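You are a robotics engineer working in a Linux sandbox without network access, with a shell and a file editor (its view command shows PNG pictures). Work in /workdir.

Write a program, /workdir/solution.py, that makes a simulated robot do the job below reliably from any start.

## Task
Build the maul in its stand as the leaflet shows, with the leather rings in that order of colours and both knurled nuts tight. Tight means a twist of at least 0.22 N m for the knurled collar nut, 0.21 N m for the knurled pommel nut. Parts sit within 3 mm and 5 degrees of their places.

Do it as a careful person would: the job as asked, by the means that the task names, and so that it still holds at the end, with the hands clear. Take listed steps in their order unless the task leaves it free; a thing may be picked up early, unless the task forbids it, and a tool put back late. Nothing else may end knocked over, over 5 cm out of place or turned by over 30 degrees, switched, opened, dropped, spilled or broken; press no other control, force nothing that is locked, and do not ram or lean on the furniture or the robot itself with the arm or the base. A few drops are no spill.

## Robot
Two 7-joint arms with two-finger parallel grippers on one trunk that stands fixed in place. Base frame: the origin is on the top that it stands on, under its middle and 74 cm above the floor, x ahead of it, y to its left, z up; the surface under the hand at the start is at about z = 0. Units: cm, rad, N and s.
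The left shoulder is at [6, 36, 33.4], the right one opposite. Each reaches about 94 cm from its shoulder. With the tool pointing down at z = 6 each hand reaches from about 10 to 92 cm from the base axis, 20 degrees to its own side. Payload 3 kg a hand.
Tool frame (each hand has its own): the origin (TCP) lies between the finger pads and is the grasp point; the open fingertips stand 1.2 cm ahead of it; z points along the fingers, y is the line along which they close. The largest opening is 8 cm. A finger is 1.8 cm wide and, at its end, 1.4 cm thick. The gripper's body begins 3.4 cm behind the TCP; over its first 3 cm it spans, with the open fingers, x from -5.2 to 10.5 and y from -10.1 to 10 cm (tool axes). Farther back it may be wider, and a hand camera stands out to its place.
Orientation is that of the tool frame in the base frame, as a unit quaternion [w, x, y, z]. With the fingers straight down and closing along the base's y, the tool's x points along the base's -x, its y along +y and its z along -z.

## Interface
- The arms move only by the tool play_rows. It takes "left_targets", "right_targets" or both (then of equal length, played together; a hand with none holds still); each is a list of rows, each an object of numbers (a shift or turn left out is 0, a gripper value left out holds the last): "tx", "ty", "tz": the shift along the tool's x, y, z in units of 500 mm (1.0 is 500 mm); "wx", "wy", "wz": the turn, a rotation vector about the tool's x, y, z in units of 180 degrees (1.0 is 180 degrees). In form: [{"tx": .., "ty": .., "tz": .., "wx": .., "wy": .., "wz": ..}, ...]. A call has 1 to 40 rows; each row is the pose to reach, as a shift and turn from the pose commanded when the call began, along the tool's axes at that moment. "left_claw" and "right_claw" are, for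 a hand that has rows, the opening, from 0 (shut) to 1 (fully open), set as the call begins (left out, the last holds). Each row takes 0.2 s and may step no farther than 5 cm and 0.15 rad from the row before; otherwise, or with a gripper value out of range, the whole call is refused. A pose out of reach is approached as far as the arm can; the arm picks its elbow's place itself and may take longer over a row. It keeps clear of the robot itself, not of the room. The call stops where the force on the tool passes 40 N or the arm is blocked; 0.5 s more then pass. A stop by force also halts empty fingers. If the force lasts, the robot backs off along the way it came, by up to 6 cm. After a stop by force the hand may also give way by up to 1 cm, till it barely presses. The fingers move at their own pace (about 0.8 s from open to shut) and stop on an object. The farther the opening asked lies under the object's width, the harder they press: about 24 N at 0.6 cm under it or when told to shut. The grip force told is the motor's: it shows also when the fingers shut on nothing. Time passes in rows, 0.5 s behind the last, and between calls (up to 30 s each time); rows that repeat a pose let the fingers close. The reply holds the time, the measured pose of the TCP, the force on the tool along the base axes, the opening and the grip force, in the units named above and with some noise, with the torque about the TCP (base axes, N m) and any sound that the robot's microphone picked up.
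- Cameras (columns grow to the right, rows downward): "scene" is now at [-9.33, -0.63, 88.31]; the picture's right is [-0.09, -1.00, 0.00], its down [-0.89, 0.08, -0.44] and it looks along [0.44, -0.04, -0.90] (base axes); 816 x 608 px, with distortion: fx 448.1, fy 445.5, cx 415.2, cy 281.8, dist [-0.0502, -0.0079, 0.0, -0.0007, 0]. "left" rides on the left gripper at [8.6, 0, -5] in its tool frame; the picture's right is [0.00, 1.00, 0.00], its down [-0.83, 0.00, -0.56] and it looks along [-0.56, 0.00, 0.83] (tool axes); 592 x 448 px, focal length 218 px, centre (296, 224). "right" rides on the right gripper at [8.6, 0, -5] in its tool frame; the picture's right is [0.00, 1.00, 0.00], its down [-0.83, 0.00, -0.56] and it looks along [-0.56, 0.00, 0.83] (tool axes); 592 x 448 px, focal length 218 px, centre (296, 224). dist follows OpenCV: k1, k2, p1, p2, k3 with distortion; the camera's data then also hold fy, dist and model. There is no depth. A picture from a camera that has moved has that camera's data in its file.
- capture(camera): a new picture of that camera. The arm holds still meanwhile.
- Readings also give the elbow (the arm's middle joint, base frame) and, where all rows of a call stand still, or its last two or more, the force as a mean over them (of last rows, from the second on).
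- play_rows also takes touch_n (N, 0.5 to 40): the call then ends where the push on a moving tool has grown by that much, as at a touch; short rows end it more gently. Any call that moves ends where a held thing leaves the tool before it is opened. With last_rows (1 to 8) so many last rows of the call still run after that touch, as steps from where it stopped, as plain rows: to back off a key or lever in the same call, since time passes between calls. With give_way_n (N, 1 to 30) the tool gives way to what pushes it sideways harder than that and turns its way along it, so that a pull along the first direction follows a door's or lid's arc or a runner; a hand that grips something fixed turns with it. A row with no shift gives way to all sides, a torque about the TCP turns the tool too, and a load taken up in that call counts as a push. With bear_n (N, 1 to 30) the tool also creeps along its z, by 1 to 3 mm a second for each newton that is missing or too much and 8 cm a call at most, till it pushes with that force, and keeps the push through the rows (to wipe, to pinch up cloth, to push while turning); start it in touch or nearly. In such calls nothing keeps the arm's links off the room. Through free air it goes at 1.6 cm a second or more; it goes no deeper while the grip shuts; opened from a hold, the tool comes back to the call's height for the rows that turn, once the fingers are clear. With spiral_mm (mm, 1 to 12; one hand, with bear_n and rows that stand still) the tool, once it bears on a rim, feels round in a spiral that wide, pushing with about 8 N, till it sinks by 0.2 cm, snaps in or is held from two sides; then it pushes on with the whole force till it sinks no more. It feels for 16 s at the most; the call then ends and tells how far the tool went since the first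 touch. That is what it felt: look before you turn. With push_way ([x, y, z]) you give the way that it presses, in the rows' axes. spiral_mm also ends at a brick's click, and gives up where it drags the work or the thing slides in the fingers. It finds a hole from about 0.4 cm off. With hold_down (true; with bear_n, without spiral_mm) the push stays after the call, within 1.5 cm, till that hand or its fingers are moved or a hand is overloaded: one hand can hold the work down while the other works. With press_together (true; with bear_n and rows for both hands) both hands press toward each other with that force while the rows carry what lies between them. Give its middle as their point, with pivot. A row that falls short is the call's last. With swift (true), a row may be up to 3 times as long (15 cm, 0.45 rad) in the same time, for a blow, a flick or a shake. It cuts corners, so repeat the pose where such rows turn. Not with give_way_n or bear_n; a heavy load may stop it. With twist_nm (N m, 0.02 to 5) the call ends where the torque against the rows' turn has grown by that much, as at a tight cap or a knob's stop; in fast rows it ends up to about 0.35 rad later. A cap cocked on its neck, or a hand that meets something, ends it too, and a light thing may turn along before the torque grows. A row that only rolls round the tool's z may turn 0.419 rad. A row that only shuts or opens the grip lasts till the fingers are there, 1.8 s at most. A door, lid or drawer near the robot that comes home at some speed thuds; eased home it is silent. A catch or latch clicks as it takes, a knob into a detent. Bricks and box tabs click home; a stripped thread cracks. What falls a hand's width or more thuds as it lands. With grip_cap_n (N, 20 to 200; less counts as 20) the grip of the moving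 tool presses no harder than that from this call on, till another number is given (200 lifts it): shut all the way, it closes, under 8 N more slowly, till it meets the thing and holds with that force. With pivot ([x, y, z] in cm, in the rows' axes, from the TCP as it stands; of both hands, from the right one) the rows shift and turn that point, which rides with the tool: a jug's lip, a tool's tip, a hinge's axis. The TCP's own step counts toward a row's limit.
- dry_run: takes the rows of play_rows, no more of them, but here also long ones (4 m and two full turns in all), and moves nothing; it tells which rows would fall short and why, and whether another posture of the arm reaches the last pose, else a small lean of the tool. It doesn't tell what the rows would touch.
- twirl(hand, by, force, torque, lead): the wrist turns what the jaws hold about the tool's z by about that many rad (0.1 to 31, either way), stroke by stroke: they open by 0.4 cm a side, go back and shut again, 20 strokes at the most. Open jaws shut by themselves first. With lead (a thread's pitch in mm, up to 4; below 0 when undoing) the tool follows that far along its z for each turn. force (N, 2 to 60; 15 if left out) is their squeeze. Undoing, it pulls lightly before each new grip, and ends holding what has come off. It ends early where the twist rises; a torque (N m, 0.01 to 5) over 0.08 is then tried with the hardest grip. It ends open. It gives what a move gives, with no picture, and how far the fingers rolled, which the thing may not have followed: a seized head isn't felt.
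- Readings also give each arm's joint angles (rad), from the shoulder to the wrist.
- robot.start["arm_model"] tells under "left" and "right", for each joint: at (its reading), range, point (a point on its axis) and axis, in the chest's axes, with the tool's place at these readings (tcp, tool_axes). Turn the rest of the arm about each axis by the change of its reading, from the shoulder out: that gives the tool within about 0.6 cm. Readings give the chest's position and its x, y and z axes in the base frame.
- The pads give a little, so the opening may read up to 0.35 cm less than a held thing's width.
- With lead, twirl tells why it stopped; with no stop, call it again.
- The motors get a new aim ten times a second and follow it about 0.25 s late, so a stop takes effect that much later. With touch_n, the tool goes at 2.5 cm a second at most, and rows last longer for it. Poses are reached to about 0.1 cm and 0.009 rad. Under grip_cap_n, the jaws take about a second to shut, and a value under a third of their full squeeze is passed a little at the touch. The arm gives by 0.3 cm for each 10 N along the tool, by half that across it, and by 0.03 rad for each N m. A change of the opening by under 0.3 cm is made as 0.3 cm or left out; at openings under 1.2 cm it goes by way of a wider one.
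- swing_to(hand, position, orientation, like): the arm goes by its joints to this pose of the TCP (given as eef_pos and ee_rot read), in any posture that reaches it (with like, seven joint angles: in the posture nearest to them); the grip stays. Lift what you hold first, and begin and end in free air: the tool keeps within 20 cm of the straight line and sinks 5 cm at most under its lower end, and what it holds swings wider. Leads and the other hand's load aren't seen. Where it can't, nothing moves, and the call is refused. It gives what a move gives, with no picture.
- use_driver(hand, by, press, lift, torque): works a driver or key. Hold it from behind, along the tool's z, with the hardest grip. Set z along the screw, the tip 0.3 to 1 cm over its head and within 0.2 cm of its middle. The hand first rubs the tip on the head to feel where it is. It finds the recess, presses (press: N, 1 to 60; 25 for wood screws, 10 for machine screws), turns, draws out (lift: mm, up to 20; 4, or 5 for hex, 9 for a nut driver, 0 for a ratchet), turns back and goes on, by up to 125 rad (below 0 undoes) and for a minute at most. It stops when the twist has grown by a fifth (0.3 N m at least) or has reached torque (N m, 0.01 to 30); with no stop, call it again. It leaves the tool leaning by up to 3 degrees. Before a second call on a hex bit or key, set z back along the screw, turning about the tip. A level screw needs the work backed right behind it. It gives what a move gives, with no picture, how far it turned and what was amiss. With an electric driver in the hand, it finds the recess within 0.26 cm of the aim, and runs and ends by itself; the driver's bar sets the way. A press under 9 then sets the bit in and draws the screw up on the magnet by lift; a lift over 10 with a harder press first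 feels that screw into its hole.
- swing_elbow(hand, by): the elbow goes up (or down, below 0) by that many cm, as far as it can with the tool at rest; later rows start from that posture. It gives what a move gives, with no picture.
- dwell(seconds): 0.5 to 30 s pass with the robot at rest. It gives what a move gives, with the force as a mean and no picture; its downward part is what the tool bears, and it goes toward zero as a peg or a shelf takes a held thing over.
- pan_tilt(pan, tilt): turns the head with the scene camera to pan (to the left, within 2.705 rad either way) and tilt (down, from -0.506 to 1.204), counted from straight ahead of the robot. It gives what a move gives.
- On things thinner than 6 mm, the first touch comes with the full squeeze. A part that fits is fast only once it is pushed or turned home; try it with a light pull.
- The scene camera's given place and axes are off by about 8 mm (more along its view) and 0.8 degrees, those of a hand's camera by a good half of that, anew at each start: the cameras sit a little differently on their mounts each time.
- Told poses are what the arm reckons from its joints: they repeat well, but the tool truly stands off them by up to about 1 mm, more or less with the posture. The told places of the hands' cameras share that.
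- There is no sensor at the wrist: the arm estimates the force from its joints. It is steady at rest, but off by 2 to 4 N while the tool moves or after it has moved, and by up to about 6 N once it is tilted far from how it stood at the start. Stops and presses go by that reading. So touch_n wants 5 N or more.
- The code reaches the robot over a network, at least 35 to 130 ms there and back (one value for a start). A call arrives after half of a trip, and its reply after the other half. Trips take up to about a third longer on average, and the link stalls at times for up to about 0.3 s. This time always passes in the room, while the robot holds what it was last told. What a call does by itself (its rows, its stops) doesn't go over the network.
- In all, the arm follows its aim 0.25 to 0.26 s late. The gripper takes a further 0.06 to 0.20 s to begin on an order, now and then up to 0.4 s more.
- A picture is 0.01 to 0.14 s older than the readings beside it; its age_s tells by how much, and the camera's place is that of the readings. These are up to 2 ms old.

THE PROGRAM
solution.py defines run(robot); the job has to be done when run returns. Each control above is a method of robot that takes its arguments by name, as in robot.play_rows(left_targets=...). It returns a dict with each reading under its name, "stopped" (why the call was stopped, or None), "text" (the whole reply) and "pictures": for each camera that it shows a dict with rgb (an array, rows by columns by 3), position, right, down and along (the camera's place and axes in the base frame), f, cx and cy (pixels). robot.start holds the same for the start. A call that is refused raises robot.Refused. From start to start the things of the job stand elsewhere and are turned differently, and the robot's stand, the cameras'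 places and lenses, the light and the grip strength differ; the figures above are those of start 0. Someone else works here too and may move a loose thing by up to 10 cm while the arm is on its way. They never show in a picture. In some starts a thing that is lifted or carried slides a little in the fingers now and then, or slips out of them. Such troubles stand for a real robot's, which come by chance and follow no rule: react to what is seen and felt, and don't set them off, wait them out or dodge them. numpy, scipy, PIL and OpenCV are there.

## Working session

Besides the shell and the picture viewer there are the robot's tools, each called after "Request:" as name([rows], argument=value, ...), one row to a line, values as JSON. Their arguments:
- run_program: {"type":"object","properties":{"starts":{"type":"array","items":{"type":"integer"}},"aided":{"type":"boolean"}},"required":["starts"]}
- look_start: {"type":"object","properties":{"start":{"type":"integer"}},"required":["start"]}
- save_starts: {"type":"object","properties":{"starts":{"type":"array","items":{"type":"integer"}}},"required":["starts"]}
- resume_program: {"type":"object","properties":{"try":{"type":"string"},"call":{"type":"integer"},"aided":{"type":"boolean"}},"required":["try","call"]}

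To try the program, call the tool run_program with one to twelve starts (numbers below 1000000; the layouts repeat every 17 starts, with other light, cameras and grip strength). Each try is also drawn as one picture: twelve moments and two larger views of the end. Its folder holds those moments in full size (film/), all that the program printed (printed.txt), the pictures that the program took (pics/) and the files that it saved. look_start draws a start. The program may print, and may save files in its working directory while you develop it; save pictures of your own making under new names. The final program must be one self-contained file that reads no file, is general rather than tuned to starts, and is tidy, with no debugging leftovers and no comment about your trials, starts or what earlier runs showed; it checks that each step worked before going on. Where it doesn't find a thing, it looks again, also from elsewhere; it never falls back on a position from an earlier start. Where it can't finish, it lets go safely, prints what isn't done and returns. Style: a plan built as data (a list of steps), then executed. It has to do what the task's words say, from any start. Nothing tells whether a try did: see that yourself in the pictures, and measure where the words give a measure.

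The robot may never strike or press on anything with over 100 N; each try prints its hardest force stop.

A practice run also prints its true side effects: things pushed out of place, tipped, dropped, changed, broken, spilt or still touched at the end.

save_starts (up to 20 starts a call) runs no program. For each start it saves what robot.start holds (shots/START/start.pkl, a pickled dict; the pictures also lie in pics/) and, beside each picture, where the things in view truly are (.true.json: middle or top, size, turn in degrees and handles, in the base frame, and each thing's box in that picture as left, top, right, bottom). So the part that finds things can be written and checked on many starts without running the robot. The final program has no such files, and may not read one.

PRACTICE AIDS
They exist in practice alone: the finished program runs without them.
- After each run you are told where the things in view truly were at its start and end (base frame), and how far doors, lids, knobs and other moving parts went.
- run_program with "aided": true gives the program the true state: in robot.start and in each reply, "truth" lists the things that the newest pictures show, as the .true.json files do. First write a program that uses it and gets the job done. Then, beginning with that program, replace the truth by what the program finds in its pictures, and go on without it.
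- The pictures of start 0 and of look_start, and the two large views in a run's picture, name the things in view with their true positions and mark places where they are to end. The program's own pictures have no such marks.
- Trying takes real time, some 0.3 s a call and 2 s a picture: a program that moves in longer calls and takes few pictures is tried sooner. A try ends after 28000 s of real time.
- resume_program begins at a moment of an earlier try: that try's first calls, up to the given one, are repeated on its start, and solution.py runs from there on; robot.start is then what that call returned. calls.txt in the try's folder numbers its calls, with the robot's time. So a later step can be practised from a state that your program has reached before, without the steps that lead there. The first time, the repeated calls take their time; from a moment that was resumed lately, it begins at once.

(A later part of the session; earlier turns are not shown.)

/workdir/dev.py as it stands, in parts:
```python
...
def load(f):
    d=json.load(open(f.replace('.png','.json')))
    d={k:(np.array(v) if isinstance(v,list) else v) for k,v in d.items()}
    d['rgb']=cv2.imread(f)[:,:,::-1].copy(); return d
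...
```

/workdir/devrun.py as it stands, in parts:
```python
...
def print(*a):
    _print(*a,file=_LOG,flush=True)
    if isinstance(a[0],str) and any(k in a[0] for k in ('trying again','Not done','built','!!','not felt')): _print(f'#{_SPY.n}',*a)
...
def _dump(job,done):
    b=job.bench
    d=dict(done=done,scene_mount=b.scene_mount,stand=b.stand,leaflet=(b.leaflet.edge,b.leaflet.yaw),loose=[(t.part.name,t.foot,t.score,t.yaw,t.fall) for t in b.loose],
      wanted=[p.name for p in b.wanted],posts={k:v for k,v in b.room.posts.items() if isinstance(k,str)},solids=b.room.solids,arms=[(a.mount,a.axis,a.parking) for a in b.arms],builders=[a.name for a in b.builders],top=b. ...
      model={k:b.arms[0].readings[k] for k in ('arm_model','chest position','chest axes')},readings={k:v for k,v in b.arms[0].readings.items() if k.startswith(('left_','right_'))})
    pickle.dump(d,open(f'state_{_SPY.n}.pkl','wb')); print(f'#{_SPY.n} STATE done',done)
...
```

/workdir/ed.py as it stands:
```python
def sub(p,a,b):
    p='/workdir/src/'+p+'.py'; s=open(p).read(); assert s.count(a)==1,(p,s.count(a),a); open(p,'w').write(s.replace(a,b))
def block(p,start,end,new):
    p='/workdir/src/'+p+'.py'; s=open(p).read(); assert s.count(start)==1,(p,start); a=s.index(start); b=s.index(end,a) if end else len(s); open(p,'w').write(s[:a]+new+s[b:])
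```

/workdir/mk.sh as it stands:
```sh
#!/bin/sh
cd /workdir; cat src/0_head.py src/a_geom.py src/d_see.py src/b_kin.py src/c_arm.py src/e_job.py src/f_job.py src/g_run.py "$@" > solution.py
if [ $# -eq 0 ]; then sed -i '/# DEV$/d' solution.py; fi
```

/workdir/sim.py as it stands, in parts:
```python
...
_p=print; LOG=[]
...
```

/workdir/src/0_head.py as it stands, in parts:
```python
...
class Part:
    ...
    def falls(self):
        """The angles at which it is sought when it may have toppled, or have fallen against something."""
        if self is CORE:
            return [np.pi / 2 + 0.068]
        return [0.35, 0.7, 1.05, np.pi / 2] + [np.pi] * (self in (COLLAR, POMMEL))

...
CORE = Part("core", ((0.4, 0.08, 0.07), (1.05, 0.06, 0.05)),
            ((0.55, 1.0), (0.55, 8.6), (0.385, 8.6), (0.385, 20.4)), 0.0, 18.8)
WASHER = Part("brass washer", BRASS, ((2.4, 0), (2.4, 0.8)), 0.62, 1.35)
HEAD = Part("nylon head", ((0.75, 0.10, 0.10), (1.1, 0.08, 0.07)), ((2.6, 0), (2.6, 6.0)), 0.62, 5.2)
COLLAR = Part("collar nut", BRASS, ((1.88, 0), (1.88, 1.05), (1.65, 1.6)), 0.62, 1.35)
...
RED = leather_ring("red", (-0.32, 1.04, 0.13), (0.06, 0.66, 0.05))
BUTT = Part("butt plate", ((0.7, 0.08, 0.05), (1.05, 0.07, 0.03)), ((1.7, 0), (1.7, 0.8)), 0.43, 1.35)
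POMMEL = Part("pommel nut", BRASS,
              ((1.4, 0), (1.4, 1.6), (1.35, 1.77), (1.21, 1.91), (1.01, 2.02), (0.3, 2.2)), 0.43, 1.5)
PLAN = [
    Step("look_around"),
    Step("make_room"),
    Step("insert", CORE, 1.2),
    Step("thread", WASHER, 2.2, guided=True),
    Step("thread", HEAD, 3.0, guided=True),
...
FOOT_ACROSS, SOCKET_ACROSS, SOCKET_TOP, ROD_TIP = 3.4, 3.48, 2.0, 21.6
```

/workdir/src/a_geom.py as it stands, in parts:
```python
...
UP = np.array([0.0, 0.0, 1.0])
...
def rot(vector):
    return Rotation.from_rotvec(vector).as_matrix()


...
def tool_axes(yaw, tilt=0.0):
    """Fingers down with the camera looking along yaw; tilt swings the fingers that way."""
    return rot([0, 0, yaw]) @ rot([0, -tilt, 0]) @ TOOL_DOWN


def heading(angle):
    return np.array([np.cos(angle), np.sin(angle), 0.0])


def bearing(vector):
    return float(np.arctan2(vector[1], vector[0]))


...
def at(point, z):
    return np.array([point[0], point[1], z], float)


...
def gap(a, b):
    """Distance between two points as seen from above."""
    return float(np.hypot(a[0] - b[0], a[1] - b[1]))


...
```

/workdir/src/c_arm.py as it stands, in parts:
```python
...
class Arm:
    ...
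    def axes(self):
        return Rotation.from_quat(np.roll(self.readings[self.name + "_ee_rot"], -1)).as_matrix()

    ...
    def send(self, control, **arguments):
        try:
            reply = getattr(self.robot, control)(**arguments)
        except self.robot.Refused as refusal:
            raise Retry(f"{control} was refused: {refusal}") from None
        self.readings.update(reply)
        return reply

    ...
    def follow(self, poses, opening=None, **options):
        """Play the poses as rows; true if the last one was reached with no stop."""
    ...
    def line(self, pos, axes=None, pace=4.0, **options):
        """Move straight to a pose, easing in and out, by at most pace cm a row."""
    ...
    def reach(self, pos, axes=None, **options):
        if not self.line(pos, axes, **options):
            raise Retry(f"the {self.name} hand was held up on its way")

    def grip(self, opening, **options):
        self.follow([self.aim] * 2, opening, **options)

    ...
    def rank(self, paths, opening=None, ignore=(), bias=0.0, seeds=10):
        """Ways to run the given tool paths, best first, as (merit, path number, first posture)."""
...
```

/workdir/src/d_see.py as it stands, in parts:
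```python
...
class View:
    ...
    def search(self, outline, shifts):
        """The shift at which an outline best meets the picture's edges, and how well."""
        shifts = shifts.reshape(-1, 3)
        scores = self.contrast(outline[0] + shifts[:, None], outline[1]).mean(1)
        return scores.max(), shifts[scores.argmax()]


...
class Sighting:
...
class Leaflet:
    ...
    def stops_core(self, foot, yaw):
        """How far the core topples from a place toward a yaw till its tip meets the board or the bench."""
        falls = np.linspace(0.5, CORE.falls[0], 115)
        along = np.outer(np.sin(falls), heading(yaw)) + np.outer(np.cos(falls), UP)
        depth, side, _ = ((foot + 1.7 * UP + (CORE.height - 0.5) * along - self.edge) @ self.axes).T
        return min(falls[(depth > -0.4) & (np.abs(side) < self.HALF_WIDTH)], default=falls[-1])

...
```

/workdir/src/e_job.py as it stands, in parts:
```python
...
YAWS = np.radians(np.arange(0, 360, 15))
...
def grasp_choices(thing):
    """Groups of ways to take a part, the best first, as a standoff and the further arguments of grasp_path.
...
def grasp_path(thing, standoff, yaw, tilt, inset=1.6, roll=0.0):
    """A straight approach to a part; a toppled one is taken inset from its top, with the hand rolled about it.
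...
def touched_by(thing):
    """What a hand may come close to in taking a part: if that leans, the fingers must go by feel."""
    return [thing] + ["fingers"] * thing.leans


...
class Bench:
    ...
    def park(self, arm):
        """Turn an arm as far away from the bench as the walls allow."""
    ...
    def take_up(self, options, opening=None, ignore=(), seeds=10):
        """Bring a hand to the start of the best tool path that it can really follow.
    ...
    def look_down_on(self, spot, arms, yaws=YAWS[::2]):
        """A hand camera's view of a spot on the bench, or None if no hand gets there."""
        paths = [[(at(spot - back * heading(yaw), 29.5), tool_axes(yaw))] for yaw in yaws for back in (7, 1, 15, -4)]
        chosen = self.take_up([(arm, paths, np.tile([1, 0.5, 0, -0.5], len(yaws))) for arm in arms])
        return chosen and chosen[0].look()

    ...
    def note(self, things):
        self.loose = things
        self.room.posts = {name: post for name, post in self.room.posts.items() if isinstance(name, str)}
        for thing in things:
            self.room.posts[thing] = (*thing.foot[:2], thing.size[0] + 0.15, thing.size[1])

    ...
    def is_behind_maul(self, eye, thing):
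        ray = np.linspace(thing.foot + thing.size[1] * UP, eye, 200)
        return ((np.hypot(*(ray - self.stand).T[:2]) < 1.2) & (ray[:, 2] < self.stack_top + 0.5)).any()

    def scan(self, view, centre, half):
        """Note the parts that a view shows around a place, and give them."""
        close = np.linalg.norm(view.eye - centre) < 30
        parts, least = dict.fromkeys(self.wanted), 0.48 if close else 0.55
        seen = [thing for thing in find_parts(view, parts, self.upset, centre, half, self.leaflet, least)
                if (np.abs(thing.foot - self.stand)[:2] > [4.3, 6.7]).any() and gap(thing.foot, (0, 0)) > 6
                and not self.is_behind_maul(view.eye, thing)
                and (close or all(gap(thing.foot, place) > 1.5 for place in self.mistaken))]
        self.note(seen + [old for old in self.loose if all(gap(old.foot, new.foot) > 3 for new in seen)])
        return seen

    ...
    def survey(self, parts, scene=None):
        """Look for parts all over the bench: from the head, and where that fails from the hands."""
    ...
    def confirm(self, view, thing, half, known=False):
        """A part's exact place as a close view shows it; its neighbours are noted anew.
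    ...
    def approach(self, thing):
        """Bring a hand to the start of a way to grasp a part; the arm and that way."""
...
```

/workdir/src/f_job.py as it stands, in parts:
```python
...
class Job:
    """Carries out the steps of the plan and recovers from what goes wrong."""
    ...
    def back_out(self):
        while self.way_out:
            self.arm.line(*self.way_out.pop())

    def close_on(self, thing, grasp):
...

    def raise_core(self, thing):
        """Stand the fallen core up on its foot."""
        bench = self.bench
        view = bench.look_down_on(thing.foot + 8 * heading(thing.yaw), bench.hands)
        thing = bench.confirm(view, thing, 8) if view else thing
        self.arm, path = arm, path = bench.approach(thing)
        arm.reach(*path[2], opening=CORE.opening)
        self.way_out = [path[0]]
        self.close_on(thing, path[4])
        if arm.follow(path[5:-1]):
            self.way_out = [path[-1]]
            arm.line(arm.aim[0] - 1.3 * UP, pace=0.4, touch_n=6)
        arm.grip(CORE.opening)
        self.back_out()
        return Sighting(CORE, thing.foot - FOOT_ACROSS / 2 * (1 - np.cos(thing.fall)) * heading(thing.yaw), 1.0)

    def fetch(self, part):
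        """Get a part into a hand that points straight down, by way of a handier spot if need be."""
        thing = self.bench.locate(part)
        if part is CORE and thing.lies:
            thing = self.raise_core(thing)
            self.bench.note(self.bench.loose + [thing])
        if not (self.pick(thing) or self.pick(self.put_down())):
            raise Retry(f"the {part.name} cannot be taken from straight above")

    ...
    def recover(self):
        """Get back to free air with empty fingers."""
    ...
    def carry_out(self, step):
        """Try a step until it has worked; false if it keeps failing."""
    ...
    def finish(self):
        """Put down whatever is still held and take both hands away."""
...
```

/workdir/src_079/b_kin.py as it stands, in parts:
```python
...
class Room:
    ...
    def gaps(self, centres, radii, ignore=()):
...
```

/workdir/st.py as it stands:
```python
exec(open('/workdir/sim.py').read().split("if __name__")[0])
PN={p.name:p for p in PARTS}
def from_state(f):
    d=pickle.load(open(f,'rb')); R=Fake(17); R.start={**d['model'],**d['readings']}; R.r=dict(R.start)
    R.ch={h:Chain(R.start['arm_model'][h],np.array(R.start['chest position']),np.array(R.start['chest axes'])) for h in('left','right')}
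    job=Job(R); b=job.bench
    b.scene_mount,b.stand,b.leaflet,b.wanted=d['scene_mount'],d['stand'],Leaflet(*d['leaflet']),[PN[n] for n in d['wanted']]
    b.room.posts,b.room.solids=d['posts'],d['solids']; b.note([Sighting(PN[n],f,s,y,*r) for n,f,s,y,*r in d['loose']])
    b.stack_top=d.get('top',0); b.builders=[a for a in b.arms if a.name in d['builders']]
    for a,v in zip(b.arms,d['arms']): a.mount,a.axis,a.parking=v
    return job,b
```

View /workdir/v/a.png

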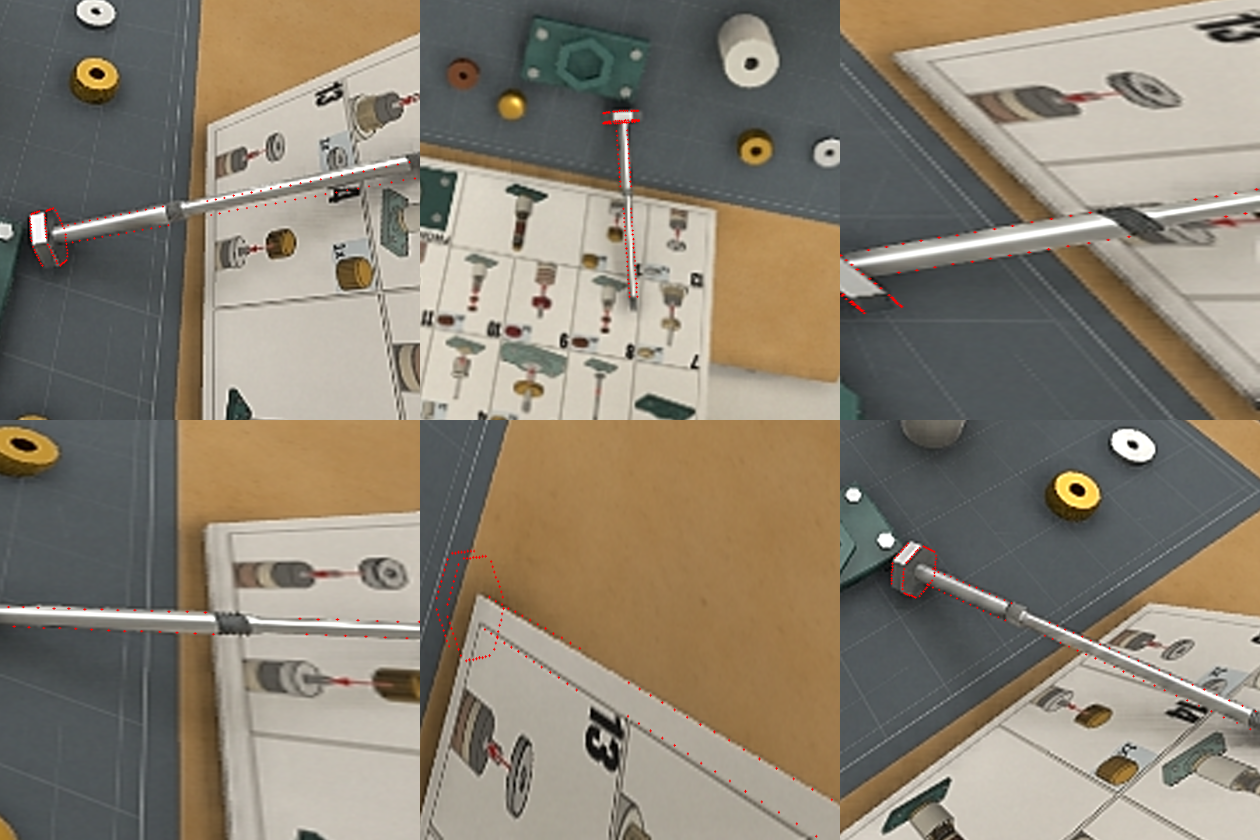

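```bash
cd /workdir && cat > e12.py <<'EOF'
from ed import *
block('f_job','    def raise_core(self, thing):','    def fetch(self, part):','''    def raise_core(self, thing):
        """Stand the fallen core up on its foot, dragging that away from whatever lies behind it."""
        bench = self.bench
        view = bench.look_down_on(thing.foot + 4 * heading(thing.yaw), bench.hands)
        thing = bench.confirm(view, thing, 8) if view else thing
        self.arm, path = arm, path = bench.approach(thing)
        arm.reach(*path[2], opening=CORE.opening)
        self.way_out = [path[0]]
        self.close_on(thing, path[4])
        spot = thing.foot - FOOT_ACROSS / 2 * (1 - np.cos(thing.fall)) * heading(thing.yaw)
        drags = np.outer([0, 1.6, 3.2, 4.8], heading(thing.yaw))
        drag = drags[np.minimum(bench.room.gaps(spot + UP + drags[:, None], np.zeros(1)), 3).argmax()]
        path = [(pos + min(count / 12, 1) * drag, axes) for count, (pos, axes) in enumerate(path[5:])]
        if arm.follow(path[:-1]):
            self.way_out = [path[-1]]
            arm.line(arm.aim[0] - 1.3 * UP, pace=0.4, touch_n=6)
        arm.grip(CORE.opening)
        self.back_out()
        return Sighting(CORE, spot + drag, 1.0)

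''')
sub('e_job','''                if (np.abs(thing.foot - self.stand)[:2] > [4.3, 6.7]).any() and gap(thing.foot, (0, 0)) > 6
                and not self.is_behind_maul(view.eye, thing)
''','''                if (np.abs(thing.foot - self.stand)[:2] > ([2.8, 4.0] if thing.lies else [4.3, 6.7])).any()
                and gap(thing.foot, (0, 0)) > 6 and not self.is_behind_maul(view.eye, thing)
''')
EOF
python e12.py; cat > drop.py <<'EOF'
# dev experiment: drop parts on purpose and let the program recover them
_MIX=None
def _attempt(job,f,n=7):
    why=[]
    for _ in range(n):
        try:
            job.recover(); f(); return why,True
        except Retry as t:
            print(f'#{_SPY.n} retry:',str(t)[:90]); why.append(str(t)[:44])
    return why,False
def _drop(job,part,kind,rng):
    b,arm=job.bench,job.arm; lf=b.leaflet
    for _ in range(25):
        tilt=rng.uniform(0,0.3); z=rng.uniform(9,16); yaws=YAWS
        if part is CORE:
            spot=at(lf.edge+[-rng.uniform(4,15),rng.uniform(-18,18),0],0) if kind=='leaf' else b.stand+rng.uniform(7,17)*heading(rng.uniform(0,7))
            if b.room.gaps(spot[None,None]+UP,np.zeros(1))[0]<2.5: continue
            toward=rng.uniform(-0.9,0.9) if kind=='leaf' else bearing(b.stand-spot)+rng.uniform(-.4,.4) if kind=='stand' else rng.uniform(0,7)
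            lean=rot(0.22*np.cross(UP,heading(toward))); z=rng.uniform(6,10)
        else:
            lean=rot(rng.uniform(0.05,0.45)*heading(rng.uniform(0,7)))
            if kind=='leaf':
                d=rng.uniform(-1,7); spot=at(lf.edge+[d,rng.uniform(-18,18),0],0); z=rng.uniform(16,23)
            elif kind=='stand':
                spot=b.stand+rng.uniform(3,8.5)*heading(rng.uniform(0,7)); z=rng.uniform(18,25)
            else:
                o=[t for t in b.loose if t.part is not CORE]; spot=o[rng.integers(len(o))].foot+rng.uniform(0.5,3)*heading(rng.uniform(0,7))
        paths=[[(at(spot,z)-lean@tool_axes(y)@arm.load.foot,lean@tool_axes(y))] for y in yaws]
        if b.take_up([(arm,paths,0)],part.opening): break
    arm.grip(part.opening); arm.send('dwell',seconds=2)
    return spot
def _where(part,near):
    T=[t for t in _SPY.truth if part.name in t['name'] and 'leaflet' not in t['name']]
    if not T: return 'unseen'
    t=min(T,key=lambda t:np.linalg.norm(np.array(t['centre'])-near)); return t['centre'],round(t['tilt'])
def run(robot):
    global _SPY
    _SPY=Spy(robot); job=Job(_SPY); b=job.bench
    rng=np.random.default_rng(int(abs(robot.start['left_eef_pos'][0])*100+abs(robot.start['right_eef_pos'][1])*1000)+_SEED)
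    for st in PLAN[:2]: job.carry_out(st)
    trials=_MIX(rng); dead=set(); held=None
    for part,kind in trials:
        if part=='insert':
            if CORE not in dead: job.carry_out(PLAN[2])
            held=None; continue
        if part in dead: continue
        if held is not part and not _attempt(job,lambda:job.fetch(part))[1]: dead.add(part); held=None; continue
        try: spot=_drop(job,part,kind,rng)
        except Retry as t: print('drop failed',t); held=None; continue
        n0=_SPY.n; job.arm.grip(0); _dump(job,3); job.arm.load=None
        try: b.survey([])
        except Retry: pass
        w=_where(part,spot); d=(np.array(w[0])-b.stand).round(1).tolist() if w!='unseen' else ''
        why,ok=_attempt(job,lambda:job.fetch(part))
        print('TRIAL',n0+1,part.name[:5],kind,'true',w,'rel',d,'leaf',round(w[0][0]-b.leaflet.edge[0],1) if d else '','OK' if ok else 'FAIL',len(why),sorted(set(why)))
        held=part if ok else None
        if not ok: dead.add(part)
    job.finish(); _print('calls',_SPY.n)
_SEED=0
def _MIX(rng):
    K=['leaf','stand','part']; discs=[WASHER,COLLAR,RED,BUTT,POMMEL]; rng.shuffle(discs)
    return [(CORE,'leaf'),(CORE,['any','stand','leaf'][rng.integers(3)]),('insert',0)]+[(HEAD,k) for k in rng.permutation(K)[:2]]+[(p,k) for p,k in zip(discs,K+K)]
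EOF
cat > t82.py <<'EOF'
from st import *
from builtins import print as _p
for f,th in (('runs/080_start830/state_73.pkl',Sighting(CORE,np.array([36,14.7,0]),1,0.3,1.02)),('runs/080_start821/state_150.pkl',Sighting(WASHER,np.array([51.3,19.6,0]),1,3.15,0.8))):
    job,b=from_state(f); b.note([t for t in b.loose if t.part is not th.part]+[th])
    for a in b.arms: b.park(a)
    for s,ways in grasp_choices(th):
        paths=[grasp_path(th,s,*w) for w in ways]
        for arm in b.hands:
            r=arm.rank(paths,th.part.opening,touched_by(th),-3*np.abs(ways)[:,1],40); seen={}
            for m,n,q in r: seen.setdefault(n,m)
            _p(th.part.name,arm.name,[(np.round(ways[n],2).tolist(),round(float(m),1)) for n,m in list(seen.items())[:4]])
EOF
sh mk.sh; python t82.py | cut -c1-220; awk 'length>120' src/*.py
```

```text
core left []
core right []
core left [([3.44, -0.29, 10.6], 0.3)]
core right [([3.44, -0.29, 10.6], 1.4)]
core left []
core right []
brass washer left [([0, 0], 1.2), ([0.0, 0.26], 0.3)]
brass washer right [([0.0, 0.26], 1.1)]
brass washer left [([-0.3, 0.0], 1.9), ([2.84, -0.5], 1.6), ([0.3, 0.0], 0.9), ([-0.3, 0.26], 0.7)]
brass washer right [([2.84, -0.5], 1.7), ([0.3, 0.26], 1.5), ([2.84, -0.78], -0.0)]
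```

```bash
cd /workdir && cat > t83.py <<'EOF'
"""which grasps reach a propped / lying core"""
from st import *
from builtins import print as _p
import sys,re,glob,collections
rng=np.random.default_rng(int(sys.argv[1])); res=collections.Counter(); used=collections.Counter()
def feas(b,th,ways):
    paths=[grasp_path(th,8,*w) for w in ways]
    return {n for arm in b.hands for m,n,q in arm.rank(paths,3.5,[th],0,20)}
for d in sorted(glob.glob(f'runs/{sys.argv[2]}_start*')):
    m=re.search(r'#(\d+) STATE done 2\n',open(d+'/log.txt').read())
    if not m: continue
    for k in range(3):
        job,b=from_state(f'{d}/state_{m[1]}.pkl'); b.note([t for t in b.loose if t.part is not CORE])
        for a in b.arms: b.park(a)
        while True:
            foot=at(b.leaflet.edge+[-rng.uniform(3,19),rng.uniform(-21,21),0],0); yaw=rng.uniform(-1.3,1.3)
            th=Sighting(CORE,foot,1,yaw,b.leaflet.stops_core(foot,yaw))
            if th.fall<1.5 and b.room.gaps(th.foot[None,None]+UP,np.zeros(1))[0]>1.5: break
        b.note(b.loose+[th])
        if any(feas(b,th,ways) for s,ways in grasp_choices(th)): res['usual']+=1; continue
        rise=np.pi/2-th.fall
        W=[(side,t,i,r) for side,ts in((0,(-.78,-.5,-.25,0,.3)),(1,(.45,.26,0,-.3))) for t in ts for i in(1.6,4.6,7.6,10.6) for r in (0,.5,-.5,1,-1) if not(t in(-.78,.45) and i>5)]
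        ok=feas(b,th,[(th.yaw+s*np.pi,t+rise*(1-2*s),i,r) for s,t,i,r in W])
        res['more' if ok else 'none']+=1
        _p(d[-3:],(foot-b.leaflet.edge)[:2].round(),foot[:2].round(),round(yaw,1),round(th.fall,2),len(ok),[W[n] for n in sorted(ok)][::max(1,len(ok)//4)][:4],flush=True)
_p(res)
EOF
(timeout 550 python t83.py 1 075 > /tmp/a.txt 2>&1 &  timeout 550 python t83.py 2 057 > /tmp/b.txt 2>&1; wait); cut -c1-170 /tmp/a.txt /tmp/b.txt
```

```text
212 [-18.   9.] [33. 19.] 0.1 1.48 0 []
307 [-11. -16.] [ 41. -16.] 0.3 1.1 0 []
307 [-4.  6.] [48.  6.] 0.9 1.07 0 []
315 [ -7. -21.] [ 34. -16.] 0.4 0.93 0 []
315 [-6.  6.] [35. 10.] 0.8 1.09 0 []
321 [-7. 11.] [45. 22.] -0.7 1.09 0 []
321 [ -3. -10.] [49.  0.] -0.2 0.71 0 []
408 [ -4. -10.] [47. -6.] 0.7 0.89 0 []
411 [-11.  20.] [39. 17.] -0.6 1.23 0 []
419 [-15.   1.] [36. 18.] 0.3 1.34 0 []
419 [ -4. -13.] [48.  3.] 0.5 0.77 0 []
419 [-5.  0.] [46. 17.] -0.9 1.14 0 []
420 [-10.   8.] [40. 26.] -0.9 1.41 0 []
420 [ -3. -18.] [46. -0.] 1.2 1.32 0 []
422 [-13.  19.] [33. 25.] -0.4 1.24 0 []
424 [-13. -10.] [35. 34.] -0.3 1.26 0 []
424 [-18.   6.] [30. 51.] 0.2 1.46 0 []
Counter({'usual': 19, 'none': 17})
206 [-7. -8.] [38.  3.] 0.8 1.15 0 []
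206 [-10.   7.] [35. 19.] -0.2 1.01 0 []
208 [-16.  -0.] [33. -5.] 0.5 1.5 0 []
209 [ -5. -20.] [ 47. -19.] 0.9 1.06 0 []
210 [-11.  20.] [41. 26.] -0.7 1.33 0 []
210 [ -4. -10.] [48. -4.] 0.3 0.77 0 []
212 [-12.   9.] [39. 19.] -0.8 1.47 0 []
212 [-14.  16.] [37. 26.] -0.7 1.49 0 []
213 [-5. -5.] [36. -0.] 0.2 0.8 0 []
213 [-18. -15.] [ 23. -10.] 0.0 1.49 0 []
214 [ -6. -18.] [ 45. -19.] 0.9 1.11 0 []
214 [-15.  17.] [37. 17.] -0.6 1.5 0 []
216 [-4. -9.] [45.  9.] -0.5 0.79 0 []
216 [-9.  7.] [41. 25.] -0.7 1.19 0 []
217 [-3. -7.] [49. -5.] 0.7 0.87 0 []
217 [-4.  1.] [48.  4.] -0.6 0.85 0 []
218 [-8.  9.] [38. 16.] -1.0 1.44 0 []
218 [-5. 13.] [41. 20.] 0.5 0.82 0 []
218 [-4. -1.] [42.  6.] 0.9 1.01 0 []
220 [-4. 10.] [43. 55.] -1.0 1.2 0 []
220 [-4.  2.] [44. 47.] 0.5 0.76 0 []
220 [-5.  5.] [42. 49.] -0.9 1.17 0 []
Counter({'none': 22, 'usual': 14})
```

```bash
cd /workdir && cat > t84.py <<'EOF'
from st import *
from builtins import print as _p
import re
for d,foot,yaw in (('075_start307',(41,-16),0.3),('057_start206',(35,19),-0.2),('075_start419',(46,17),-0.9),('057_start220',(44,47),0.5)):
    d='runs/'+d; m=re.search(r'#(\d+) STATE done 2\n',open(d+'/log.txt').read())
    job,b=from_state(f'{d}/state_{m[1]}.pkl'); b.note([t for t in b.loose if t.part is not CORE])
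    for a in b.arms: b.park(a)
    foot=at(foot,0); th=Sighting(CORE,foot,1,yaw,b.leaflet.stops_core(foot,yaw)); rise=np.pi/2-th.fall
    _p(d,th.fall)
    for s,t,i in ((0,-.5,7.6),(0,-.5,10.6),(0,0,7.6),(1,.45,4.6),(1,.26,7.6),(1,.26,10.6),(1,0,7.6)):
        path=grasp_path(th,8,th.yaw+s*np.pi,t+rise*(1-2*s),i)
        _p('  ',s,t,i,[[len(arm.rank([path[a:c]],3.5,[th],0,40)) for a,c in((0,5),(0,12),(0,20),(28,29),(28,30),(0,30))] for arm in b.hands])
EOF
python t84.py
```

```text
runs/075_start307 1.0793876048605613
   0 -0.5 7.6 [[37, 39, 10, 0, 0, 0], [40, 40, 0, 0, 0, 0]]
   0 -0.5 10.6 [[39, 38, 10, 0, 0, 0], [39, 40, 2, 0, 0, 0]]
   0 0 7.6 [[31, 7, 0, 0, 0, 0], [28, 0, 0, 0, 0, 0]]
   1 0.45 4.6 [[0, 0, 0, 36, 35, 0], [0, 0, 0, 0, 0, 0]]
   1 0.26 7.6 [[0, 0, 0, 34, 0, 0], [0, 0, 0, 0, 0, 0]]
   1 0.26 10.6 [[40, 38, 35, 35, 30, 30], [36, 6, 2, 0, 0, 0]]
   1 0 7.6 [[36, 40, 37, 35, 0, 0], [36, 3, 0, 0, 0, 0]]
runs/057_start206 1.0294403975449957
   0 -0.5 7.6 [[40, 25, 1, 0, 0, 0], [40, 38, 8, 0, 0, 0]]
   0 -0.5 10.6 [[40, 23, 0, 0, 0, 0], [35, 35, 7, 0, 0, 0]]
   0 0 7.6 [[2, 0, 0, 0, 0, 0], [25, 0, 0, 0, 0, 0]]
   1 0.45 4.6 [[0, 0, 0, 0, 0, 0], [0, 0, 0, 38, 0, 0]]
   1 0.26 7.6 [[0, 0, 0, 0, 0, 0], [0, 0, 0, 30, 0, 0]]
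   1 0.26 10.6 [[12, 13, 0, 0, 0, 0], [39, 38, 36, 30, 0, 0]]
   1 0 7.6 [[27, 23, 0, 0, 0, 0], [37, 34, 36, 0, 0, 0]]
runs/075_start419 1.1193453707130139
   0 -0.5 7.6 [[0, 0, 0, 19, 0, 0], [0, 0, 0, 0, 0, 0]]
   0 -0.5 10.6 [[0, 0, 0, 20, 0, 0], [0, 0, 0, 0, 0, 0]]
   0 0 7.6 [[0, 0, 0, 0, 0, 0], [0, 0, 0, 0, 0, 0]]
   1 0.45 4.6 [[0, 0, 0, 15, 1, 0], [0, 0, 0, 38, 38, 0]]
   1 0.26 7.6 [[0, 0, 0, 23, 0, 0], [0, 0, 0, 39, 39, 0]]
   1 0.26 10.6 [[0, 0, 0, 15, 1, 0], [0, 0, 0, 40, 0, 0]]
   1 0 7.6 [[0, 0, 0, 14, 11, 0], [0, 0, 0, 40, 0, 0]]
runs/057_start220 0.7497360365778282
   0 -0.5 7.6 [[0, 0, 0, 0, 0, 0], [0, 0, 0, 17, 0, 0]]
   0 -0.5 10.6 [[0, 0, 0, 0, 0, 0], [0, 0, 0, 1, 0, 0]]
   0 0 7.6 [[0, 0, 0, 0, 0, 0], [0, 0, 0, 0, 0, 0]]
   1 0.45 4.6 [[0, 0, 0, 0, 0, 0], [0, 0, 0, 40, 0, 0]]
   1 0.26 7.6 [[0, 0, 0, 0, 0, 0], [0, 0, 0, 33, 0, 0]]
   1 0.26 10.6 [[0, 0, 0, 0, 0, 0], [0, 0, 0, 33, 0, 0]]
   1 0 7.6 [[0, 0, 0, 0, 0, 0], [0, 0, 0, 36, 0, 0]]
```

```bash
cd /workdir && cat > e13.py <<'EOF'
from ed import *
block('e_job','def grasp_path(thing','def touched_by(','''def grasp_path(thing, standoff, yaw, tilt, inset=1.6, roll=0.0, swing=0.0):
    """A straight approach to a part; a toppled one is taken inset from its top, with the hand rolled about it.

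    A tilted hand takes it with the fingertips. So is a lying head taken, over whatever it has rolled against.
    For a part that leans, yaw and tilt count in its own axes."""
    part, (foot, own), axes = thing.part, thing.pose, tool_axes(yaw, tilt)
    if thing.leans:
        path = grasp_path(Sighting(part, np.zeros(3), 1.0), standoff, yaw, tilt)
        return [(foot + own @ pos, own @ axes) for pos, axes in path]
    point = foot + own[:, 2] * (max(part.height / 2, part.height - inset) if thing.fall and part is not CORE else part.height - inset if thing.fall else part.grip)
    height = max(point[2] + 0.75 * (part is HEAD and thing.lies), 1.2 * np.cos(tilt) + 0.9 * abs(np.sin(tilt)) + 0.13)
    grasp, turn = at(point, height) - np.clip(tilt, -0.5, 0.5) * heading(yaw), rot(roll * own[:, 2])
    path = [(point + turn @ (grasp - point - back * axes[:, 2]), turn @ axes) for back in (standoff, 7.5, 4.5, 2, 0)]
    if part is CORE and thing.lies:
        # It goes on to raise the tip about the edge of the foot, swinging round as that nears the top, and to back off.
        edge, (grasp, axes) = foot + FOOT_ACROSS / 2 * own[:, 0], path[-1]
        for share in np.linspace(0, 1, 24):
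            turn = rot(swing * share ** 2 * UP) @ rot(-thing.fall * share * own[:, 1])
            path.append((edge + turn @ (grasp - edge), turn @ axes))
        path.append((path[-1][0] - 3.5 * path[-1][1][:, 2], path[-1][1]))
    return path


''')
EOF
python e13.py; sh mk.sh; cat > t83.py <<'EOF'
"""which grasps reach a propped / lying core"""
from st import *
from builtins import print as _p
import sys,re,glob,collections
rng=np.random.default_rng(int(sys.argv[1])); out=[]
def feas(b,th,ways):
    paths=[grasp_path(th,8,*w) for w in ways]; paths=[p[:5]+p[7:-2:3]+p[-2:] for p in paths]
    return {n for arm in b.hands for m,n,q in arm.rank(paths,3.5,[th],0,8)}
W=[(side,t,i,r,sw) for side,ts in((0,(-.78,-.5,0)),(1,(.45,.26,0))) for t in ts for i in(1.6,4.6,7.6,10.6,13.6) for r in (0,.5,-.5) for sw in (0,.9,-.9) if not(t in(-.78,.45) and i>5)]
for d in sorted(glob.glob(f'runs/{sys.argv[2]}_start*')):
    m=re.search(r'#(\d+) STATE done 2\n',open(d+'/log.txt').read())
    if not m: continue
    for k in range(5):
        job,b=from_state(f'{d}/state_{m[1]}.pkl'); b.note([t for t in b.loose if t.part is not CORE])
        for a in b.arms: b.park(a)
        while True:
            if k<3: foot=at(b.leaflet.edge+[-rng.uniform(3,19),rng.uniform(-21,21),0],0); yaw=rng.uniform(-1.3,1.3)
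            else: foot=b.stand+[rng.uniform(-20,14),rng.uniform(-30,30),0]; yaw=rng.uniform(0,6.28)
            th=Sighting(CORE,foot,1,yaw,b.leaflet.stops_core(foot,yaw))
            rod=foot+np.arange(0,20,2)[:,None]*heading(yaw)+3*UP
            if (th.fall<1.5)==(k<3) and b.room.gaps(th.foot[None,None]+UP,np.zeros(1))[0]>1.5 and (k<3 or b.room.gaps(rod[None],np.zeros(10))[0]>0 and min(np.linalg.norm((rod-a.chain.shoulder)[:,:2],axis=1).min() for a in b.arms)>10): break
        b.note(b.loose+[th]); rise=max(np.pi/2-th.fall,0)
        ok=feas(b,th,[(th.yaw+s*np.pi,t+rise*(1-2*s),i,r,sw) for s,t,i,r,sw in W])
        out.append((d[-3:],(foot-b.leaflet.edge)[:2].round(),foot[:2].round(),round(yaw,1),round(th.fall,2),[W[n] for n in ok]))
        pickle.dump(out,open(f'/tmp/core{sys.argv[1]}.pkl','wb'))
EOF
cat > t85.py <<'EOF'
import pickle,collections
R=sum((pickle.load(open(f'/tmp/core{k}.pkl','rb')) for k in (1,2)),[])
for name,S in (('propped',[r for r in R if r[4]<1.5]),('lying',[r for r in R if r[4]>=1.5])):
    print(name,len(S))
    for lab,f in (('base',lambda s,t,i,r,w:r==0 and w==0 and i<11),('+13.6',lambda s,t,i,r,w:r==0 and w==0),('+roll',lambda s,t,i,r,w:w==0 and i<11),('+swing',lambda s,t,i,r,w:r==0 and i<11),('swing+13.6',lambda s,t,i,r,w:r==0),('roll+13.6',lambda s,t,i,r,w:w==0),('roll+swing',lambda s,t,i,r,w:i<11),('all',lambda *a:True)):
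        print('  ',lab,sum(any(f(*w) for w in r[5]) for r in S))
    print([(r[0],r[1].tolist(),r[2].tolist(),r[3],float(r[4])) for r in S if not r[5]][:12])
EOF
(timeout 500 python t83.py 1 075 > /tmp/a.txt 2>&1 &  timeout 500 python t83.py 2 057 > /tmp/b.txt 2>&1; wait); cut -c1-170 /tmp/a.txt /tmp/b.txt; python t85.py
```

```text
propped 71
   base 36
   +13.6 41
   +roll 58
   +swing 47
   swing+13.6 56
   roll+13.6 59
   roll+swing 64
   all 66
[('411', [-3.0, -18.0], [47.0, -21.0], 1.2, 1.32), ('213', [-15.0, -19.0], [26.0, -15.0], 0.5, 1.43), ('216', [-8.0, 19.0], [42.0, 37.0], -1.0, 1.4), ('220', [-17.0, -3.0], [30.0, 42.0], 0.3, 1.46), ('220', [-7.0, -2.0], [41.0, 43.0], -0.9, 1.28)]
lying 49
   base 9
   +13.6 9
   +roll 17
   +swing 18
   swing+13.6 19
   roll+13.6 17
   roll+swing 30
   all 30
[('212', [-33.0, 8.0], [18.0, 18.0], 5.4, 1.64), ('307', [-29.0, 13.0], [23.0, 13.0], 5.1, 1.64), ('315', [-32.0, 8.0], [10.0, 13.0], 2.4, 1.64), ('315', [-24.0, 3.0], [18.0, 7.0], 1.2, 1.64), ('410', [-33.0, -21.0], [12.0, -9.0], 4.2, 1.64), ('411', [-32.0, -0.0], [18.0, -2.0], 3.5, 1.64), ('411', [-2.0, 16.0], [48.0, 13.0], 3.7, 1.64), ('418', [-28.0, 22.0], [23.0, 21.0], 1.7, 1.64), ('420', [-30.0, -21.0], [19.0, -3.0], 6.2, 1.64), ('420', [-9.0, 18.0], [41.0, 37.0], 0.3, 1.64), ('422', [-32.0, -4.0], [15.0, 3.0], 0.9, 1.64), ('206', [-28.0, 21.0], [18.0, 33.0], 4.3, 1.64)]
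```

```bash
cd /workdir && cat > t86.py <<'EOF'
from st import *
from builtins import print as _p
import re,glob,sys,collections
R=pickle.load(open(f'/tmp/core{sys.argv[1]}.pkl','rb')); c=collections.Counter()
for name,_,foot,yaw,fall,ok in R:
    if fall<1.5: continue
    d=f'runs/{sys.argv[2]}_start{name}'; m=re.search(r'#(\d+) STATE done 2\n',open(d+'/log.txt').read())
    job,b=from_state(f'{d}/state_{m[1]}.pkl'); b.note([t for t in b.loose if t.part is not CORE])
    for a in b.arms: b.park(a)
    th=Sighting(CORE,at(foot,0),1,yaw,CORE.falls[0]); b.note(b.loose+[th])
    paths=[grasp_path(th,s,*w) for s,ways in grasp_choices(th) for w in ways]
    n=[len({n for arm in b.hands for _,n,_ in arm.rank([p[a:e] for p in paths],3.5,[th],0,30)}) for a,e in((0,5),(0,17),(28,30),(0,30))]
    _p(name,foot,yaw,n,len(ok),flush=True); c[n[0]>0,n[3]>0]+=1
_p(c)
EOF
(timeout 550 python t86.py 1 075 > /tmp/a.txt 2>&1 &  timeout 550 python t86.py 2 057 > /tmp/b.txt 2>&1; wait); paste /tmp/a.txt /tmp/b.txt | cut -c1-170
```

```text
212 [ 25. -11.] 6.1 [4, 4, 0, 0] 6	206 [18. 33.] 4.3 [8, 0, 9, 0] 0
212 [18. 18.] 5.4 [5, 5, 0, 0] 0	206 [26. 33.] 3.9 [1, 0, 19, 0] 1
307 [23. 13.] 5.1 [10, 10, 0, 0] 0	208 [33. -5.] 0.5 [1, 1, 16, 0] 0
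307 [ 49. -16.] 3.0 [20, 18, 0, 0] 1	208 [32. 28.] 5.2 [13, 12, 2, 0] 11
315 [10. 13.] 2.4 [0, 0, 19, 0] 0	208 [42. -1.] 1.2 [0, 0, 19, 0] 2
315 [18.  7.] 1.2 [6, 3, 12, 0] 0	209 [26. 30.] 4.9 [2, 0, 4, 0] 0
321 [27. -2.] 3.6 [5, 4, 11, 0] 23	209 [50.  1.] 2.0 [0, 0, 1, 0] 0
321 [49.  4.] 1.9 [10, 9, 4, 1] 5	210 [ 44. -18.] 6.1 [0, 0, 17, 0] 0
408 [29.  5.] 0.1 [6, 4, 2, 0] 1	210 [ 48. -11.] 4.0 [9, 8, 1, 0] 12
408 [33. 33.] 1.8 [12, 0, 13, 0] 21	212 [ 49. -20.] 5.0 [2, 2, 17, 0] 15
410 [12. -9.] 4.2 [3, 0, 14, 0] 0	212 [41. 34.] 1.7 [10, 6, 18, 3] 14
410 [ 30. -11.] 6.0 [4, 3, 1, 0] 3	213 [13.  3.] 1.1 [13, 11, 0, 0] 0
411 [18. -2.] 3.5 [0, 0, 19, 0] 0	213 [33. 11.] 1.8 [6, 5, 16, 1] 2
411 [48. 13.] 3.7 [0, 0, 0, 0] 0	214 [ 21. -15.] 1.9 [5, 5, 9, 0] 9
418 [23. 21.] 1.7 [0, 0, 18, 0] 0	214 [30. -9.] 4.6 [18, 13, 18, 3] 20
418 [47.  5.] 1.9 [16, 16, 4, 3] 15	215 [45.  0.] 5.3 [9, 0, 18, 0] 17
419 [ 30. -13.] 6.1 [14, 13, 7, 6] 12	215 [18. 11.] 1.6 [4, 1, 19, 0] 0
419 [39. 30.] 2.2 [10, 0, 8, 0] 8	216 [35. 22.] 3.1 [2, 2, 2, 0] 8
420 [19. -3.] 6.2 [13, 10, 0, 0] 0	216 [18. 13.] 5.3 [11, 10, 0, 0] 0
420 [41. 37.] 0.3 [0, 0, 0, 0] 0	217 [49. 25.] 3.2 [19, 17, 0, 0] 1
422 [30. 32.] 1.2 [14, 0, 13, 0] 11	217 [ 37. -25.] 1.2 [8, 8, 8, 0] 8
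422 [15.  3.] 0.9 [0, 0, 0, 0] 0	218 [ 34. -14.] 3.4 [8, 8, 2, 0] 5
424 [26. 72.] 1.7 [20, 18, 13, 4] 26	218 [13. -1.] 4.7 [5, 1, 2, 0] 1
424 [40. 72.] 4.8 [0, 0, 19, 0] 5	220 [22. 64.] 2.3 [14, 12, 18, 9] 31
Counter({(True, False): 13, (False, False): 7, (True, True): 4})	220 [25. 16.] 4.2 [8, 8, 19, 0] 34
	Counter({(True, False): 18, (True, True): 4, (False, False): 3})
```

```bash
cd /workdir
cat > t87.py <<'EOF'
from st import *
from builtins import print as _p
import re,glob,sys,collections
R=pickle.load(open(f'/tmp/core{sys.argv[1]}.pkl','rb')); out=[]
W=[(s,r,h,a,ro) for s,rs in((0,(.6,.4,.2,0,-.3)),(1,(.26,0,-.3,-.6))) for r in rs for h in(3,4.8,6.8,9.8,13,16,19) for a in(0,.3,-.3) for ro in(0,.4,-.4) if not(a and ro)]
for name,_,foot,yaw,fall,ok in R:
    d=f'runs/{sys.argv[2]}_start{name}'; m=re.search(r'#(\d+) STATE done 2\n',open(d+'/log.txt').read())
    job,b=from_state(f'{d}/state_{m[1]}.pkl'); b.note([t for t in b.loose if t.part is not CORE])
    for a in b.arms: b.park(a)
    th=Sighting(CORE,at(foot,0),1,yaw,b.leaflet.stops_core(at(foot,0),yaw)); b.note(b.loose+[th]); rise=np.pi/2-th.fall
    paths=[grasp_path(th,8,yaw+s*np.pi+a,(rise-r)*(1-2*s),20.4-h,ro)[:5] for s,r,h,a,ro in W]
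    ok={n for arm in b.hands for _,n,_ in arm.rank(paths,3.5,[th],0,10)}
    out.append((name,foot,yaw,th.fall,[W[n] for n in ok])); pickle.dump(out,open(f'/tmp/side{sys.argv[1]}.pkl','wb'))
EOF
cat > t88.py <<'EOF'
import pickle,collections
R=sum((pickle.load(open(f'/tmp/side{k}.pkl','rb')) for k in (1,2)),[])
G1={(0,.6,6.8),(1,.26,6.8),(1,.26,4.8)}; G2=G1|{(0,.6,9.8),(0,.4,9.8),(1,.26,9.8),(1,0,6.8),(1,0,9.8)}
for name,S in (('propped',[r for r in R if r[3]<1.5]),('lying',[r for r in R if r[3]>=1.5])):
    print(name,len(S))
    for lab,f in (('G1',lambda w:w[:3] in G1 and w[3:]==(0,0)),('G2',lambda w:w[:3] in G2 and w[3:]==(0,0)),('G2 askew',lambda w:w[:3] in G2 and w[4]==0),('G2 roll',lambda w:w[:3] in G2 and w[3]==0),
       ('any tilt h<10',lambda w:w[2]<10 and w[3:]==(0,0)),('any tilt h<10 askew',lambda w:w[2]<10 and w[4]==0),('any tilt,h',lambda w:w[3:]==(0,0)),('all',lambda w:True)):
        print('  ',lab,sum(any(f(w) for w in r[4]) for r in S))
    print([(r[0],r[1].tolist(),r[2]) for r in S if not any(w[2]<10 and w[4]==0 for w in r[4])][:12])
EOF
(timeout 560 python t87.py 1 075 > /tmp/a.txt 2>&1 &  timeout 560 python t87.py 2 057 > /tmp/b.txt 2>&1; wait); cat /tmp/a.txt /tmp/b.txt | cut -c1-170; python t88.py
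```

```text
propped 69
   G1 56
   G2 57
   G2 askew 66
   G2 roll 67
   any tilt h<10 65
   any tilt h<10 askew 67
   any tilt,h 66
   all 68
[('411', [47.0, -21.0], 1.2), ('220', [30.0, 42.0], 0.3)]
lying 51
   G1 21
   G2 29
   G2 askew 38
   G2 roll 38
   any tilt h<10 40
   any tilt h<10 askew 49
   any tilt,h 48
   all 51
[('408', [29.0, 5.0], 0.1), ('206', [26.0, 33.0], 3.9)]
```

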